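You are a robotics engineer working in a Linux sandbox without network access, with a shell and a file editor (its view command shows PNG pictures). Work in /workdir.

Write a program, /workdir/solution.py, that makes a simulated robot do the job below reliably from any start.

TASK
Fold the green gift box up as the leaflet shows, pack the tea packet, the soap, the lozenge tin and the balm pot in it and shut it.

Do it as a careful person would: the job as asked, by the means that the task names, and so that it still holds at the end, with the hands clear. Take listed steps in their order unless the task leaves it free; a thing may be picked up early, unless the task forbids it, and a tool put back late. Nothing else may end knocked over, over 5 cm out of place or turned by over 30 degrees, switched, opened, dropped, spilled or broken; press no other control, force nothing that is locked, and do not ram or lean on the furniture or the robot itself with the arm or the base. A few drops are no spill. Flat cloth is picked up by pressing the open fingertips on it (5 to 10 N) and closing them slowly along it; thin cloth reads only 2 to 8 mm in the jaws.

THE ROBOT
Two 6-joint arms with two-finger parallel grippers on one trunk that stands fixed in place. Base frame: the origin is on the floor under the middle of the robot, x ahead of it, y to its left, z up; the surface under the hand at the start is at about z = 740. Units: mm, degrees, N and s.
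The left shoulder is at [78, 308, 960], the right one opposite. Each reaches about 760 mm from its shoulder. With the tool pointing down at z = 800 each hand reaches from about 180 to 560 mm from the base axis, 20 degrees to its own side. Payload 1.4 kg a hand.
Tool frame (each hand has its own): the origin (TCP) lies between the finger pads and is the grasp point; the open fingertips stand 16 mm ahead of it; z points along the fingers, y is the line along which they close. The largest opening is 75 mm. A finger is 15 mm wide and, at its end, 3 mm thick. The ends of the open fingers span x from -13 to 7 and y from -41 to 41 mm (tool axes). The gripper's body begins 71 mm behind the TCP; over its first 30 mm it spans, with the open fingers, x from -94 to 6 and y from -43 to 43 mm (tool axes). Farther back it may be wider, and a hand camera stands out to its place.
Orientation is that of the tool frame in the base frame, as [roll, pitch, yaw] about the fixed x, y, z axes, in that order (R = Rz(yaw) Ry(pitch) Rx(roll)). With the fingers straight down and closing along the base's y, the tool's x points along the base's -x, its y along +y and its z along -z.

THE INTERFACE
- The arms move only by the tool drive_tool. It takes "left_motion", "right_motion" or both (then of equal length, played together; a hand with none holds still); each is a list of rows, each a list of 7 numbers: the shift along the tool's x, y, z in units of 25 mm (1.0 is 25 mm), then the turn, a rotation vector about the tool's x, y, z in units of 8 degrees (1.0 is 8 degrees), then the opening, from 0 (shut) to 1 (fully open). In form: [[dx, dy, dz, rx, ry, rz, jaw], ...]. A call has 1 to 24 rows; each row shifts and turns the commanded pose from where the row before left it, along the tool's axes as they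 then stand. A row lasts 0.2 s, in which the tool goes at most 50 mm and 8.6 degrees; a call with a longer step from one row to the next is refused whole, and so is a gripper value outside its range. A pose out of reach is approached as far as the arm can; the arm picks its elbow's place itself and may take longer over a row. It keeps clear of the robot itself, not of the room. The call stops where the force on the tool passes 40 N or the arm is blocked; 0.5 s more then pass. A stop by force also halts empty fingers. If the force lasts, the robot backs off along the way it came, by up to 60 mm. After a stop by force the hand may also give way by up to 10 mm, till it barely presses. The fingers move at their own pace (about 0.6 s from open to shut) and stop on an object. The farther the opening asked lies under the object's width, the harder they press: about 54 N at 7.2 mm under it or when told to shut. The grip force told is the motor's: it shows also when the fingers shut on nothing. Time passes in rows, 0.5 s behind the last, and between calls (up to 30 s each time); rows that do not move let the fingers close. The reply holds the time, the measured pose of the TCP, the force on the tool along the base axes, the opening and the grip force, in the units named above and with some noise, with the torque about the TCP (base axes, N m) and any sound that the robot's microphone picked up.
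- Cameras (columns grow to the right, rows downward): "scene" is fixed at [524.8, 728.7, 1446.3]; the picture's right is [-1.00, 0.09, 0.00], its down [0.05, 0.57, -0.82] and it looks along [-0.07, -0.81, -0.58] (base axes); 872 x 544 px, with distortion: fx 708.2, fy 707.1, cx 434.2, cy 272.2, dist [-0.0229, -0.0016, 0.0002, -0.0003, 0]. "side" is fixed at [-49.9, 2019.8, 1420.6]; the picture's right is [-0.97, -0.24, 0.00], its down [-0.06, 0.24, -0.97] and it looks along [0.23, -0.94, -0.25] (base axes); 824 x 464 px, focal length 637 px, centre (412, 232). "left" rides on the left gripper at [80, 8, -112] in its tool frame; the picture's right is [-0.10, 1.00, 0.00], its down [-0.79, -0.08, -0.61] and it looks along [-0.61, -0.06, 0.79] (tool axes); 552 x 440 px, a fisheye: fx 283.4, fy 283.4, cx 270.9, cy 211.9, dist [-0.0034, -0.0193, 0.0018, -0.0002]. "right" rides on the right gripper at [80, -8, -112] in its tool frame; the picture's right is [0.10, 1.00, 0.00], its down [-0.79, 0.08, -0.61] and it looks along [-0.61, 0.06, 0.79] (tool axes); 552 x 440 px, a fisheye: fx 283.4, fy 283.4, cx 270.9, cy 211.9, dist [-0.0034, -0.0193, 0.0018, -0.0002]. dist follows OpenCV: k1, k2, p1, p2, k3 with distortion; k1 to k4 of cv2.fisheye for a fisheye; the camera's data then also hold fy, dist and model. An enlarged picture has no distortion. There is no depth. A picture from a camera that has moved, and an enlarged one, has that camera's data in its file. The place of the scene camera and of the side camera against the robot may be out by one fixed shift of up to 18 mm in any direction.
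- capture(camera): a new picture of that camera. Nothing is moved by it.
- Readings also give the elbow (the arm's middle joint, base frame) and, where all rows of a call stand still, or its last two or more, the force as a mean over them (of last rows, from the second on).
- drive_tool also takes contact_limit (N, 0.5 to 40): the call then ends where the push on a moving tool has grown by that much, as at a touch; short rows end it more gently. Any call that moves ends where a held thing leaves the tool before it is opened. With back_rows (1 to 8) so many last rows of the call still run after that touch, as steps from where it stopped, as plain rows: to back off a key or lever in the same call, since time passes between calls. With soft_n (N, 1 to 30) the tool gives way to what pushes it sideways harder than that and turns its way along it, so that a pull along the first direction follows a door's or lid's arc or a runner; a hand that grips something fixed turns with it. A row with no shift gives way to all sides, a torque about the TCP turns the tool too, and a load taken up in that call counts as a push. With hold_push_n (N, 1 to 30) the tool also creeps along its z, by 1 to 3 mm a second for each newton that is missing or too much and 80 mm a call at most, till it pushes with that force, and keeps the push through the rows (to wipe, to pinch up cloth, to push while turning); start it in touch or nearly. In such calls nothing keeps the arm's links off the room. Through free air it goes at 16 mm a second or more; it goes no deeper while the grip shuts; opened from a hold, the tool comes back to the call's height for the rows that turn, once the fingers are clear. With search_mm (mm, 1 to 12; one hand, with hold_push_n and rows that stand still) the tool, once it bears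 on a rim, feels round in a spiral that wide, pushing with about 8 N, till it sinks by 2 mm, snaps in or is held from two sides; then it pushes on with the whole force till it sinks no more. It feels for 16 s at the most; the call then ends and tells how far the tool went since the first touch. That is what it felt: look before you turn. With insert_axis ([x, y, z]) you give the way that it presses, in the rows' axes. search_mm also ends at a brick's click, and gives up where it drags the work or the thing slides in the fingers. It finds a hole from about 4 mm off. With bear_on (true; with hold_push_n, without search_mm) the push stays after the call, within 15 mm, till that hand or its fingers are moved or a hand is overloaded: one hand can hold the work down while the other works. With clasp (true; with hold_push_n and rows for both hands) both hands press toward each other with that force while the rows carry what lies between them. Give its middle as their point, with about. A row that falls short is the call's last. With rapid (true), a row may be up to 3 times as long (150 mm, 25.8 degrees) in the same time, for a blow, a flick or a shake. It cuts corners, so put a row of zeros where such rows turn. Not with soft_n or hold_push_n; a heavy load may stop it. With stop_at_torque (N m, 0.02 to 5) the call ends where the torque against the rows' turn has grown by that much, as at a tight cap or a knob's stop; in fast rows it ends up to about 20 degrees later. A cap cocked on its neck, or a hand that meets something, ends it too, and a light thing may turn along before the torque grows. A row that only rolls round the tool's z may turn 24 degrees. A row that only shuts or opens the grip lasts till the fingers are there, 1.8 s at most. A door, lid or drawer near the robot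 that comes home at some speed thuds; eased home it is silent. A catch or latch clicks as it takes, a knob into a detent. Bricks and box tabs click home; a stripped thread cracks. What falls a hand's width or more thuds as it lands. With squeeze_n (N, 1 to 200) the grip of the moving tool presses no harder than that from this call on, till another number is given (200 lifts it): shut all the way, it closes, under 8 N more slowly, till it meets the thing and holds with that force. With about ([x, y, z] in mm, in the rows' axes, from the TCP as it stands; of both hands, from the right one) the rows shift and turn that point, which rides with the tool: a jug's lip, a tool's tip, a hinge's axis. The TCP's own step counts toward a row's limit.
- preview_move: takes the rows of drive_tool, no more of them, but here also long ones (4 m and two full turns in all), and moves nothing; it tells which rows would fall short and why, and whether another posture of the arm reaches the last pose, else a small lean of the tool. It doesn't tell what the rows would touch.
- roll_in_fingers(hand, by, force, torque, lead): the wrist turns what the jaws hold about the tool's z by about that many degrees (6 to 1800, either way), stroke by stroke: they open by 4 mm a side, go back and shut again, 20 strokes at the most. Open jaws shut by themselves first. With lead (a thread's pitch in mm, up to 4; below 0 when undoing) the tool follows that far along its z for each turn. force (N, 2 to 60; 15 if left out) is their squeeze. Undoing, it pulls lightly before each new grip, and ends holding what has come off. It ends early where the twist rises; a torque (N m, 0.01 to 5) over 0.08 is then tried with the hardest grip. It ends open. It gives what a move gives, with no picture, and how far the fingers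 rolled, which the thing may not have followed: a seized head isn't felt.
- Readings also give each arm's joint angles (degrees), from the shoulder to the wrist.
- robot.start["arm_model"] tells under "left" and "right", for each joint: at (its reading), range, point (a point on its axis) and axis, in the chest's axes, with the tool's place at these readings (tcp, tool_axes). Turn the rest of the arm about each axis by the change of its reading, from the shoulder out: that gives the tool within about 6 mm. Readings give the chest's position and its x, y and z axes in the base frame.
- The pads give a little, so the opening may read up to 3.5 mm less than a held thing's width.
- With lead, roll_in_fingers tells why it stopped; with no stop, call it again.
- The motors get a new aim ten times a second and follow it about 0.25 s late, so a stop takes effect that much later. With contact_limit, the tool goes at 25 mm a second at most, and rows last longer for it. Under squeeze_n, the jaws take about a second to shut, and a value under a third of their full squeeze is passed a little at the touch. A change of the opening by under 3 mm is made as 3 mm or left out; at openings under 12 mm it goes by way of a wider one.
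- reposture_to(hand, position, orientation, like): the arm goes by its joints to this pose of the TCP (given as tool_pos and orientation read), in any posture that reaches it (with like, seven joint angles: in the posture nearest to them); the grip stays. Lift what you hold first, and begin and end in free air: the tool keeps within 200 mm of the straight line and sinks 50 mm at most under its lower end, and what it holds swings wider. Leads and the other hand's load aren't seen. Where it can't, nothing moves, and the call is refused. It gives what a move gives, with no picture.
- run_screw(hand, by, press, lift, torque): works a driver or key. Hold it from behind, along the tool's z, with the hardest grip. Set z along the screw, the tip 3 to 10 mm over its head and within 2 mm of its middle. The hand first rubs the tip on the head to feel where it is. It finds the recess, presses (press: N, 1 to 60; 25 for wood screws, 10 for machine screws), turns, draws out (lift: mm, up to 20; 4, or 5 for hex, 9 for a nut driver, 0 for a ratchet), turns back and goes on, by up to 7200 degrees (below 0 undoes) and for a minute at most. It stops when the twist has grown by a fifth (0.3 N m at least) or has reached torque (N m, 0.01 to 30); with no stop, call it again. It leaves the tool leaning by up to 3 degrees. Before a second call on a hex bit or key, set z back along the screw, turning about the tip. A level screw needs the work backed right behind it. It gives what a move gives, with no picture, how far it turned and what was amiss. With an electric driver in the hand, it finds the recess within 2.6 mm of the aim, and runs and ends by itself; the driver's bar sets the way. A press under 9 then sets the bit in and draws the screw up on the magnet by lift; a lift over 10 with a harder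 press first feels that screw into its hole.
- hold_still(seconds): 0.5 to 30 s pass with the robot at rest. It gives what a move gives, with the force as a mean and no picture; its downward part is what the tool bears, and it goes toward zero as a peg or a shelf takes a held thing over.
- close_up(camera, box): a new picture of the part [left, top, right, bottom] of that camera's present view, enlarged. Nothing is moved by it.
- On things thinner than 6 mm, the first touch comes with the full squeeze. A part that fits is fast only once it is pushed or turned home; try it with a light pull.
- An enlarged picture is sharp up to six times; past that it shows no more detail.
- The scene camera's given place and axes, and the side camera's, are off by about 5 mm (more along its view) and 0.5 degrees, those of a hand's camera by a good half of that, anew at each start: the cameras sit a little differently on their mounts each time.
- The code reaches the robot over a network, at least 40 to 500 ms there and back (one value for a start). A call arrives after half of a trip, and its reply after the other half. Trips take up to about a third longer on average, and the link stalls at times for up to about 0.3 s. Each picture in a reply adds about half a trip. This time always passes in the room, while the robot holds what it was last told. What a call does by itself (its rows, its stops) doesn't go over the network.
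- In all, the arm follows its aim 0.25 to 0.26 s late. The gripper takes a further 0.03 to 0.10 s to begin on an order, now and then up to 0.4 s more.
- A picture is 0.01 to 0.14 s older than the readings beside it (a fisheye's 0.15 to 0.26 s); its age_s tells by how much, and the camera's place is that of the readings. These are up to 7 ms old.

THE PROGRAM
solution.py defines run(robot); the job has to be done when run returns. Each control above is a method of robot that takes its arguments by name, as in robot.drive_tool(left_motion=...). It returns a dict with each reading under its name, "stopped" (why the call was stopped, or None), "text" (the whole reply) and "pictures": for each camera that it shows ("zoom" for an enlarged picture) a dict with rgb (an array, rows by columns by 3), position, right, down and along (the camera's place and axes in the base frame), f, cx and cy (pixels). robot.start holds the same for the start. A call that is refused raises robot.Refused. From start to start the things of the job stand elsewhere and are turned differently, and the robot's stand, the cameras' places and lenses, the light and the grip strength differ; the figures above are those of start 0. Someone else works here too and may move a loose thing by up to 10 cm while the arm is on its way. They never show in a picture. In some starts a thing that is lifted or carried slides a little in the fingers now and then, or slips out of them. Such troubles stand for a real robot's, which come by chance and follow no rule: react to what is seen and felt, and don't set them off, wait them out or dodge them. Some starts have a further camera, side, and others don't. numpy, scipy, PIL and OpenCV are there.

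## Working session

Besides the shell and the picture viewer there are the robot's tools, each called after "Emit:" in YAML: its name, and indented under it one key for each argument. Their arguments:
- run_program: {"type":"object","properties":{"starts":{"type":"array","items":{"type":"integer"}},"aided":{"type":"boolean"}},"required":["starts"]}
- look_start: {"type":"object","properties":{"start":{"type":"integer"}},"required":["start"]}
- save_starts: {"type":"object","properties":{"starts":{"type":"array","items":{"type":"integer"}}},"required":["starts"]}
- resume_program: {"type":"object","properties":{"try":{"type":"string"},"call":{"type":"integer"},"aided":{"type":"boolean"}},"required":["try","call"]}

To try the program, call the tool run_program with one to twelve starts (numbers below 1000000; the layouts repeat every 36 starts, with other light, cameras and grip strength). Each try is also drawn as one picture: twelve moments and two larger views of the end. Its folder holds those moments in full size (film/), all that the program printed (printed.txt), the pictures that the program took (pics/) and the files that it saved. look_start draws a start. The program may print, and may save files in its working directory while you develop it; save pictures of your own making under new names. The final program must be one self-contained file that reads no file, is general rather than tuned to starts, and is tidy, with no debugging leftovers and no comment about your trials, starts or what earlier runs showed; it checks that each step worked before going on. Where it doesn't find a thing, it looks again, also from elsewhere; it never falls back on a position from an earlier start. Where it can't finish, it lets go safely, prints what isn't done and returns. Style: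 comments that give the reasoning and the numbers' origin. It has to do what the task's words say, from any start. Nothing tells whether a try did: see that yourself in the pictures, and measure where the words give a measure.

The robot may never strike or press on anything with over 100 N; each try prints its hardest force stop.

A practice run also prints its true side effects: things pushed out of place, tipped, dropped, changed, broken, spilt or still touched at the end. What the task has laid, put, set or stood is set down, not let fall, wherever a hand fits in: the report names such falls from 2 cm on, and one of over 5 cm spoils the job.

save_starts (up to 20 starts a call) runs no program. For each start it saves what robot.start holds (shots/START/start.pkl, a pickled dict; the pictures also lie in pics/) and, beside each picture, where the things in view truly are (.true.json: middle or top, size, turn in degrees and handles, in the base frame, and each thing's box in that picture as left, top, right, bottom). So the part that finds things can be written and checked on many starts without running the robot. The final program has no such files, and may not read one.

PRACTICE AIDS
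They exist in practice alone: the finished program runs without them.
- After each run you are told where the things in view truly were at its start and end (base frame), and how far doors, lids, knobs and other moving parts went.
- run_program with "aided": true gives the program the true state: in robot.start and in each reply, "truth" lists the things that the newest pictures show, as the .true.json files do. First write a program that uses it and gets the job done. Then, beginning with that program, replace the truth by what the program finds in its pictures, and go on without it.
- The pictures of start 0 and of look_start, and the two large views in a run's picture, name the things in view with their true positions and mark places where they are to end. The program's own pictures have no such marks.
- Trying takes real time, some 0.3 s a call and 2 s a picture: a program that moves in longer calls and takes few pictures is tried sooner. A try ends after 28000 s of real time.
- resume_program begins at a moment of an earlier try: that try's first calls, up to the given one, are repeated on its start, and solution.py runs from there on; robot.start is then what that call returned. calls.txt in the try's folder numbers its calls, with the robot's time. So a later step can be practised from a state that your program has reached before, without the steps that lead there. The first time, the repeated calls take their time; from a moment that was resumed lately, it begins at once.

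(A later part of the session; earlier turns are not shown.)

```bash
cd /workdir && cat src/d_goods.py src/e_job.py
```

```text
# --------------------------------------------------------------------------
# The goods and the table
# --------------------------------------------------------------------------

BOARD = TABLE + 8   # top of the board on which the goods lie
# Size; tints in plain and in bright light; place in the box. A tint is red less
# green and green less blue, as parts of their sum. The places leave 20 mm for a
# finger before and behind each thing, and keep the lid's flaps free.
Good = namedtuple("Good", "name size tints place")
GOODS = [Good("tea packet", (66, 46, 20), [(0.07, 0.31), (0.11, 0.25), (0.02, 0.19)], (38, 33)),
         Good("soap", (60, 42, 20), [(0.08, -0.17), (0.09, -0.09)], (-38, -26)),
         Good("lozenge tin", (58, 38, 18), [(0.58, -0.02), (0.33, -0.01)], (38, -28)),
         Good("balm pot", (46, 46, 19), [(-0.19, -0.24), (-0.11, -0.14)], (-38, 35))]
# Board, table top, card and the grey robot.
OTHER_TINTS = [(0.17, 0.13), (0.24, 0.11), (0.08, 0.11), (0.1, 0.16), (-0.2, 0.12), (-0.15, 0.03), (0, 0)]


def likeness(picture, good):
    """How much each pixel is of this thing's colour: 0 to 1, and a half where bleached."""
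    rgb = cv2.GaussianBlur(picture.rgb, (0, 0), 0.7)
    tint = -np.diff(rgb) / (rgb.sum(2, keepdims=True) + 15)

    def distance(tints):
        return np.min([np.hypot(tint[..., 0] - u, tint[..., 1] - v) for u, v in tints], 0)

    others = OTHER_TINTS + [tint for other in GOODS if other is not good for tint in other.tints]
    like = np.clip(0.5 + (distance(others) - distance(good.tints)) / 0.1, 0, 1)
    return np.float32(np.maximum(like, 0.5 * (rgb[..., 1] > 240)))


def good_outline(good):
    """Points round the foot of a thing, and their outward normals."""
    length, width, _ = good.size
    if length == width:
        normals = np.array([(cos(angle), sin(angle), 0) for angle in range(0, 360, 15)])
        return normals * width / 2, normals
    normals = np.repeat([(1, 0, 0), (0, 1, 0), (-1, 0, 0), (0, -1, 0)], 6, 0)
    along = np.cross(UP, normals) * np.tile(np.linspace(-0.8, 0.8, 6), 4)[:, None]
    return (normals + along) * good.size / 2, normals


def fit_good(pictures, likes, good, near):
    """The pose of a thing's foot within 18 mm of a guess, and how much of its outline shows."""
    flat_points, flat_normals = good_outline(good)
    steps = np.linspace(-1, 1, 13)
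    slides = np.array(corners(steps, steps, [0.0]))
    for reach, swing in ((18, 90), (6, 18), (2, 4)):
        scores = np.zeros((len(steps), len(slides)))
        seen = np.full_like(scores, 8)   # a few points in view prove little
        for row, step in enumerate(steps):
            pose = near @ turn(UP * step * swing)
            points, normals = apply(pose, flat_points), flat_normals @ pose[:3, :3].T
            for picture, like in zip(pictures, likes):
                # The outline is the foot on the near side and the top on the far one.
                far = ((picture.pose[:3, 3] - points) * normals).sum(1) < 0
                rim = points + np.outer(far, pose[:3, 2]) * good.size[2] + reach * (slides @ near[:3, :3].T)[:, None]
                for offset in (1, 2, 4):
                    inner, outer = (picture.pixels(rim + s * offset * normals) for s in (-1, 1))
                    clear = picture.clear[picture.cells(outer)]
                    scores[row] += ((picture.sample(like, inner) - picture.sample(like, outer)) * clear).sum(1)
                    seen[row] += clear.sum(1)
        best = np.unravel_index(scores.argmax(), scores.shape)
        near = near @ shift(*reach * slides[best[1]]) @ turn(UP * steps[best[0]] * swing)
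    return near, scores[best] / seen[best]


def find_good(pictures, good, centre, reach):
    """The pose of a thing that lies at the height of `centre`, within reach of it, or None."""
    cell = 4.0
    span = np.arange(-reach - 60, reach + 60, cell)
    grid = np.stack(np.meshgrid(span, span, [0.0]), -1)[:, :, 0] + centre
    likes = [likeness(picture, good) for picture in pictures]
    plan, seen = 0, 0.01
    for picture, like in zip(pictures, likes):
        at = picture.pixels(grid + UP * good.size[2] / 2)
        plan += picture.sample(like * picture.clear, at)
        seen += picture.sample(np.float32(picture.clear), at)
    # A patch of the thing's size stands out; a large cloth of its colour does not.
    patch = cv2.blur(plan / seen, (9, 9)) - 1.3 * cv2.blur(plan / seen, (31, 31))
    patch[np.linalg.norm(grid - centre, axis=2) > reach] = -1
    fits = []
    while len(fits) < 3 and patch.max() > 0.1:
        spot = grid[np.unravel_index(patch.argmax(), patch.shape)]
        patch[np.linalg.norm(grid - spot, axis=2) < 45] = -1
        fits.append(fit_good(pictures, likes, good, shift(*spot)))
    pose, share = max(fits, key=lambda fit: fit[1], default=(None, 0))
    find_good.shares = [round(float(f[1]), 2) for f in fits]
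    return pose if share > 0.25 else None


def find_edge(picture, points):
    """The table's near edge as its normal and its distance from the robot's axis.

    It is the straight border between bright and dark that passes nearer than
    all of the points; where none shows, the nearest point is taken for it.
    """
    light = np.log(cv2.GaussianBlur(picture.rgb[..., 1], (0, 0), 1) + 5)
    best = (8, np.array([1.0, 0, 0]), points[:, 0].min())
    for angle in range(-60, 61):
        normal = np.array([cos(angle), sin(angle), 0])
        distances = (points @ normal).min() - np.arange(-10, 100, 3)
        line = np.outer(np.arange(-600, 600, 10), np.cross(UP, normal)) + UP * TABLE
        inner, outer = (picture.pixels(line + np.outer(distances + s, normal)[:, None]) for s in (7, -7))
        step = np.clip(picture.sample(light, inner) - picture.sample(light, outer), -0.5, 0.5)
        scores = (step * picture.clear[picture.cells(inner)] * picture.clear[picture.cells(outer)]).sum(1)
        if scores.max() > best[0]:
            best = scores.max(), normal, distances[scores.argmax()]
    return best[1:]


# --------------------------------------------------------------------------
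# The job
# --------------------------------------------------------------------------

X, Y = np.eye(3)[:2]
FLOOR = 2 * HALF   # the top of flat card above the table
WALL = 48.4        # the box's height


def pad(side, width):
    """The tip of one finger's pad (tool axes); side is +1 or -1 along the tool's y."""
    return TIP + [0, side * width / 2, 0]


def hand(point, closing, pointing=-UP, at=TIP):
    """The tool's pose with its point `at` at a point, and its y and z as given."""
    x = unit(np.cross(closing, pointing))
    return frame(x, np.cross(unit(pointing), x), unit(pointing), point) @ shift(*-np.asarray(at))


def stand(foot, toward, tilt, width, side, press=0.0):
    """One fingertip at `foot`; the other lies `toward` from it, raised by a tilt of the hand."""
    at = pad(-side, width)
    pose = hand(foot, side * (toward * cos(tilt) + UP * sin(tilt)), toward * sin(tilt) - UP * cos(tilt), at)
    return Way(pose, width, -press * UP, at)


def bearing(way, press):
    """Way points that land on a way point lightly, and then press."""
    return [way._replace(force=-part * UP) for part in (0, 3, 3, press)]


def easy_side(arm, point, closing):
    """+1 or -1: which way along a line the tool's y takes less roll of the wrist."""
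    return 1 if np.cross(UP, arm.outward(point)) @ closing > 0 else -1


def leaning(arm, point, closing, least=0, jaw=WIDE):
    """The most upright way point at a place that the arm reaches, leaning away from it."""
    upright = hand(point, closing * easy_side(arm, point, closing))
    for tilt in range(least, 61, 5):
        pose = turn(np.cross(arm.outward(point), UP) * tilt, point) @ upright
        if arm.reaches(Way(pose), Way(shift(*arm.outward(point) * 20 + UP * 30) @ pose)):
            return Way(pose, jaw)
    raise Trouble(f"the {arm.name} hand does not reach {np.round(point)}")


def set_after(peak):
    """The angle that a fold keeps: the card springs back by about half."""
    return max(0.0, 0.53 * (peak - 4))


def lying(x, y, yaw):
    return shift(x, y, TABLE + HALF) @ turn(UP * yaw)


class Job:
    def __init__(self, robot):
        self.rig = Rig(robot)
        self.left, self.right = self.rig.arms
        self.box = Tracker(self.rig)

    def at(self, x, y, z=0.0):
        """A point given in the box's axes."""
        return apply(self.box.pose, (x, y, z))

    def clearance(self):
        """A height at which the fingertips pass over the box and the goods."""
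        return max(self.box.outline()[:, 2].max(), TABLE + 30) + 40

    def go(self, arm, way):
        self.rig.move(arm, *self.rig.route(arm, way, self.clearance()), speed=45)

    def play(self, arm, *ways, **options):
        """Move along way points that are given in the box's axes."""
        return self.rig.move(arm, *(placed(self.box.pose, way) for way in ways), **options)

    def hover(self, arm, way):
        """Go above a way point in the box's axes, and look from there."""
        way = placed(self.box.pose, way)
        self.go(arm, lifted(way, self.clearance() - way.pose[2, 3]))
        self.look(arm)

    def land(self, arm, way):
        self.play(arm, way, speed=25)
        self.rig.settle(arm)

    def park(self, arm):
        point = arm.points[0] * [1, 1, 0] + [230, 0 if arm is self.left else -130, TABLE + 200]
        self.go(arm, leaning(arm, point, np.cross(UP, arm.outward(point))))

    def look(self, *arms, scene=False):
        if not self.box.look(*arms, scene=scene):
            self.box.expect_place(doubt=35)
            if not self.box.look(*arms, scene=True):
                raise Trouble("the box is lost from sight")

    def view(self, arm, target, roll=0.0, tilt=0, height=110.0):
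        """Bring the hand's camera to where it looks at a point of the table."""
        closing = turn(UP * roll)[:3, :3] @ np.cross(UP, arm.outward(target))
        point = target + UP * height
        over = np.linalg.norm((point - arm.points[0])[:2]) - 560
        self.go(arm, leaning(arm, point - arm.outward(point) * max(over, 0), closing, tilt))

    def survey(self):
        """Find the blank, and learn the hands' errors from views of it."""
        picture = self.box.prepare(self.rig.robot.start["pictures"]["scene"])
        if self.box.find_flat_blank(picture) < 0.3 or not self.box.learn([picture]):
            raise Trouble("the blank is not to be seen")
        for x, y, roll, tilt in ((0, 120, 0, 0), (60, 0, 75, 0), (60, 180, -75, 25)):
            self.view(self.right, self.at(x, y), roll, tilt)
            self.look(self.right)
        self.park(self.right)
        for x, y, roll in ((60, -170, 0), (0, -150, -60)):
            self.view(self.left, self.at(x, y), roll)
            self.look(self.left)
        self.park(self.left)
        self.look(scene=True)

    def slide(self, goal):
        """Draw the blank over the table under one fingertip of the right hand."""
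        arm = self.right
        toward = self.box.pose[:3, :3].T @ np.cross(UP, arm.outward(self.at(0, 50)))
        way = stand(np.array([0, 50, HALF]), toward, 0, 10, 1)
        self.go(arm, placed(self.box.pose, lifted(way, 8)))
        start, end = placed(self.box.pose, way), placed(goal, way)
        force = 6 * (0.75 * unit((end.pose - start.pose)[:3, 3]) - UP)
        self.rig.move(arm, *bearing(start, 6), start._replace(force=force), end._replace(force=force),
                      speed=12, spin=4)
        note('slid')
        self.box.expect_place(shift(*(arm.pose - end.pose)[:3, 3]) @ goal, 15)
        self.rig.move(arm, Way(arm.pose), lifted(Way(arm.pose, WIDE), 100))
        self.look(arm, scene=True)

    def carry(self, goal, side=1):
        """Move the box by its right side."""
        arm = self.right
        way = Way(hand((87, 0, 18), side * X), 45)
        self.go(arm, placed(self.box.pose, way))
        held = way._replace(jaw=0)
        self.play(arm, held, squeeze_n=20)
        self.rig.move(arm, placed(goal, held), speed=15, spin=4)
        note('carried')
        self.box.expect_place(goal, 12)
        self.play(arm, way, way, lifted(way._replace(jaw=WIDE), 90))
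        self.box.expect("right side")
        self.look(arm, scene=True)

    def flap(self, fold):
        """A flap's length, and its angle to the table."""
        panel = PANELS[fold]
        if fold == "inner":
            return 47.5, self.box.angle("top") + self.box.angle("inner")
        if fold == "front":
            return 53.0, self.box.angle("front") + 4
        return ((panel.outline - panel.hinge[:2]) @ panel.out[:2]).max(), self.box.angle(fold)

    def pinch(self, fold, most=170.0, most_tilt=40.0, squeeze=9.0, press=20.0):
        """Turn a flap up between one finger on its parent and one behind its edge."""
        arm, box, panel = self.right, self.box, PANELS[fold]
        side = easy_side(arm, self.at(*panel.hinge), box.pose[:3, :3] @ panel.out)
        length, start = self.flap(fold)
        edge = length * max(0, cos(start))
        low = start < 10   # the outer fingertip has to be down on the table to catch the edge
        inside = min(WIDE - edge - (6 if low else 3), 0.85 * length)
        hinge = panel.hinge + HALF * UP + (22 * X if fold in ("inner", "front") else 0)

        def way(tilt, width, press=0.0, foot=inside):
            return stand(hinge - foot * panel.out, panel.out, tilt, width, side, press)

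        first = -2.5 if low else 2
        wide = way(first, WIDE, foot=min(inside, WIDE - edge - (6 if low else 15)))
        self.hover(arm, wide)
        self.land(arm, lifted(wide, 6))
        down = way(first, WIDE)._replace(at=TIP) if low else way(first, WIDE)
        self.play(arm, lifted(down, 4), *bearing(down, press), speed=10)
        width = inside + edge
        self.play(arm, way(first, width, press)._replace(jaw=width - 32, at=down.at), squeeze_n=squeeze)
        # While the edge sticks to the pad, tilting the hand about the inner fingertip
        # turns the flap; once it leans far enough on the pad it slides and the jaws shut.
        ways, tilt, lead = [], 4, start
        while tilt < most_tilt and arm.reaches(placed(box.pose, way(tilt + 4, width, press))):
            tilt += 4
            lead = asin(min(0.95, sin(start - first) + inside * (sin(tilt) - sin(first)) / length))
            width = min(width, inside * cos(tilt) + length * cos(lead))
            ways.append(way(tilt, width - 4, press)._replace(jaw=inside + edge - 32))
            if lead > 56 and tilt >= 24:
                break
        self.play(arm, *ways)
        note(f'tilted {tilt} w{width:.0f}')
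        peak = tilt + lead
        if lead > 46 or (lead > 30 and arm.width < arm.jaw + 2):
            least = max(9, inside * cos(tilt) + length * cos(most - tilt) + 5)
            self.play(arm, *(way(tilt, w, press) for w in np.linspace(arm.width, least, 8)[1:]), squeeze_n=20)
            peak = tilt + acos((arm.width - 5 - inside * cos(tilt)) / length)
        note(f'peak {peak:.0f}', snap=True)
        opening = [way(tilt, w, 6) for w in np.linspace(arm.width, WIDE, int((WIDE - arm.width) / 15) + 2)]
        self.play(arm, *opening, way(tilt, WIDE), lifted(way(tilt, WIDE, foot=inside - 8), 15),
                  lifted(way(tilt / 2, WIDE, foot=20), length + 15), lifted(way(0, WIDE), length + 50))
        box.expect_place()
        box.expect(fold, (start + set_after(peak)) / 2, 8 + abs(set_after(peak) - start) / 4)
        if fold == "inner":
            box.expect("top", box.angle("inner") / 5)
        for child in FOLDS:
            if PANELS[child].parent == fold and peak > 130:
                box.expect(child, doubt=10)
        self.look(arm, scene=True)

    def crease(self, fold):
        """Press a standing flap flat on its parent, so that it springs back to upright."""
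        arm, box, panel = self.right, self.box, PANELS[fold]
        side = easy_side(arm, self.at(*panel.hinge), box.pose[:3, :3] @ panel.out)
        length, start = self.flap(fold)
        inside = length + 7

        def way(tilt, width, press=0.0, foot=inside):
            return stand(panel.hinge + HALF * UP - foot * panel.out, panel.out, tilt, width, side, press)

        wide = way(6, WIDE, foot=min(inside, WIDE - length * cos(start) - 15))
        self.hover(arm, wide)
        self.land(arm, lifted(wide, 6))
        self.play(arm, lifted(way(8, WIDE), 4), *bearing(way(8, WIDE), 18), speed=10)
        self.play(arm, way(24, 62, 18), *(way(24, w, 18) for w in range(56, 19, -6)), squeeze_n=25)
        note('over')
        flat = way(8, 20, 18)
        self.play(arm, flat, flat._replace(at=TIP))
        note('flat', snap=True)
        self.play(arm, way(24, 20, 10), *(way(24, w, 8) for w in range(30, 76, 9)), way(24, WIDE),
                  lifted(way(12, WIDE, foot=35), 20), lifted(way(0, WIDE, foot=35), length + 50))
        box.expect_place()
        box.expect(fold, 86, 6)
        for child in FOLDS:
            if PANELS[child].parent == fold:
                box.expect(child, doubt=10)
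        self.look(arm, scene=True)

    def ear_ways(self, fold):
        panel = PANELS[fold]
        inward = -np.sign(panel.hinge[0]) * X
        corner = -86.3 * inward + panel.hinge[1] * Y
        up = UP * sin(89.3) - inward * cos(89.3)
        axis = up * np.cross(panel.out, inward)[2]
        length = ((panel.outline - panel.hinge[:2]) @ panel.out[:2]).max()
        ahead, radius = (-panel.out, 30) if fold.startswith("right") else (panel.out, length - 4)
        flat = hand(corner + 22 * up + radius * panel.out, np.cross(ahead, up), -up)

        def way(angle, jaw=0.0, press=0.0):
            pose = turn(axis * angle, corner) @ flat
            return Way(pose, jaw, -press * UP, apply(inv(pose), corner - panel.out * max(0, angle) * 0.3))

        start = self.box.angle(fold)
        return ([way(start, 40)], [way(start)],
                [way(angle, 0, 3 + angle / 15) for angle in np.linspace(start, 165, 14)],
                [*(way(angle, 0, (angle - 70) / 8) for angle in range(148, 105, -14)), way(106), way(106, 30), way(106, 30),
                 lifted(way(100, 30), 45), lifted(way(100, WIDE), 80)])

    def ear(self, fold):
        arm = self.right
        (wide,), *parts = self.ear_ways(fold)
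        log('margins', [round(float(arm.margin(arm.posture(self.box.pose @ w.pose)))) for p in parts for w in p[::3]])
        self.hover(arm, wide._replace(jaw=WIDE))
        self.land(arm, wide)
        for k, part in enumerate(parts):
            self.play(arm, *part, squeeze_n=40)
            if k==1: self.rig.note(self.rig.robot.hold_still(seconds=12)); note('ear')
        self.box.expect_place(doubt=15)
        self.box.expect(fold, 70, 25)
        self.box.expect(PANELS[fold].parent)
        self.look(arm, scene=True)

    def front_ways(self, side, tilt, start):
        fold = PANELS["front"].hinge

        def way(front, radius, lean, width, force=(0, 0), off=2.0):
            at = pad(-side, width)
            closing, down = Y * cos(lean) + UP * sin(lean), Y * sin(lean) - UP * cos(lean)
            aside = tilt * max(0, 1 - lean / 30)
            point = fold + (10, -radius * cos(front) - off * sin(front), radius * sin(front) - off * cos(front))
            return Way(hand(point, side * closing, down * cos(aside) - X * sin(aside), at), width, (0, *force), at)

        return ([way(start, 85, 52, 52, off=9)],
                [way(start, 37, 52, 52, off=9), way(start + 5, 37, 52, 45)],
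                [way(70, 37, 42, 45, (2, 0)), way(90, 37, 30, 45, (4, 0))],
                [way(90, 37, 0, 42, (4, -2))],
                [way(90, 26, 0, 31, (2, -4))],
                [way(90, 17, 0, 19, (1, -4))],
                [way(90, 15, 0, 8, (0, -2))],
                [way(90, 15, 0, 8)._replace(jaw=0)],
                [way(90, 15, 0, 30, off=12), way(90, 70, 0, 50, off=22), way(70, 130, 20, WIDE, off=22)])

    def front(self):
        left, right, box = self.left, self.right, self.box
        side = easy_side(left, self.at(0, -75), box.pose[:3, 1])
        for tilt in range(0, 45, 5):
            (first,), *parts = self.front_ways(side, tilt, box.angle("front"))
            if left.reaches(*(placed(box.pose, part[-1]) for part in parts)):
                break
        log('side', side, 'tilt', tilt)
        pin = stand(np.array([18, 30, HALF]), -Y, 30, 14, easy_side(right, self.at(0, 45), -box.pose[:3, 1]))
        self.go(right, placed(box.pose, lifted(pin, 8)))
        self.play(right, *bearing(pin, 16))
        box.expect_place(doubt=4)
        self.hover(left, first._replace(jaw=WIDE))
        self.land(left, first)
        for k, part in enumerate(parts):
            self.play(left, *part, speed=12, squeeze_n=30)
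            note(f'roll{k}', True, left)
        self.play(right, pin, lifted(pin, 60))
        self.park(right)
        box.expect_place()
        for fold in FOLDS:
            if fold in ("front", "top", "inner") or "side" in fold or "front ear" in fold:
                box.expect(fold, 89, 3)
        self.look(left, scene=True)
        self.park(left)

    def lid_pose(self, back, lid):
        """The lid in the box's axes."""
        angles = [{"back": back, "lid": lid}.get(fold, 0) for fold in FOLDS]
        return panel_poses(np.eye(4), angles)[NAMES.index("lid")]

    def lift_lid(self, by=62):
        right, box = self.right, self.box
        start = box.angle("lid")
        hinge = PANELS["lid"].hinge + 70 * X
        first = hand(apply(self.lid_pose(0, start), (86, 200, 14)), X, -UP * cos(22) - Y * sin(22))

        def way(angle, jaw=0, press=0.0):
            pose = turn(X * angle, hinge) @ first
            return Way(pose, jaw, -press * UP, apply(inv(pose), hinge))

        log('margins', [round(float(right.margin(right.posture(box.pose @ way(a).pose)))) for a in (0, 30, by)])
        self.hover(right, way(0, WIDE))
        self.land(right, way(0, 45))
        self.play(right, way(0), squeeze_n=40)
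        self.play(right, *(way(a, 0, 7) for a in np.linspace(0, by, 9)))
        note('up', True)
        rest = set_after(start + by) + 8 - start
        self.play(right, *(way(a, 0, 5) for a in np.linspace(by, rest, 5)), way(rest), way(rest, 45), way(rest, 45), lifted(way(rest, 45), 70))
        box.expect_place(doubt=10)
        box.expect("lid", start + rest - 8, 10)
        self.look(right, scene=True)

    def shut(self):
        left, right, box = self.left, self.right, self.box
        side = easy_side(left, self.at(0, -75), box.pose[:3, 1])
        fence = Way(hand((10, -80, 25), side * Y, Y * sin(45) - UP * cos(45)), 3)
        side = easy_side(right, self.at(0, 150), box.pose[:3, 1])

        def way(back, lid, lean, push=0.0, radius=120, off=0, width=3, close=0):
            pose = self.lid_pose(back, lid)
            point = apply(pose, (0, 124.3 + radius, -3 - off))
            at = pad(-side, width)
            return Way(hand(point, side * (Y * cos(lean) - UP * sin(lean)), (-Y * sin(lean) - UP * cos(lean)) * cos(15) - X * sin(15), at), width, pose[:3, 2] * push - close * Y, at)

        back, lid = box.angle("back"), box.angle("lid")
        lean = max(25, 85 - lid)
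        self.go(right, placed(box.pose, way(back, lid, lean, radius=165, off=22)))
        self.land(right, way(back, lid, lean, off=22))
        self.go(left, placed(box.pose, fence._replace(pose=shift(0, -15, 0) @ fence.pose)))
        self.land(left, fence)
        note('under', True)
        for k, part in enumerate((
                [way(5, lid + 5, lean, 0.5), way(30, lid + 10, 25, 1.2, 110), way(55, lid + 10, 25, 1.5, 90, width=40)],
                [way(75, lid + 10, 28, 2, 72, width=WIDE, close=1)],
                [way(90, 68, 30, 2, 64, width=WIDE, close=3)],
                [way(90, 78, 24, 2.5, 67, width=WIDE, close=3)],
                [way(90, 90, 15, 6, 70, width=WIDE, close=3)],
                [way(90, 90, 15, 18, 70, width=WIDE, close=3)])):
            self.play(right, *part, speed=12)
            note(f'shut{k}', True)
        self.play(right, way(90, 90, 15, 0, 70, width=WIDE), lifted(way(90, 90, 15, 0, 55, width=WIDE), 100))
        note('off', True)
        self.park(right)
        self.play(left, fence._replace(pose=shift(0, -15, 0) @ fence.pose))
        self.park(left)
        snapshot('end')
        log(truth_text())
```

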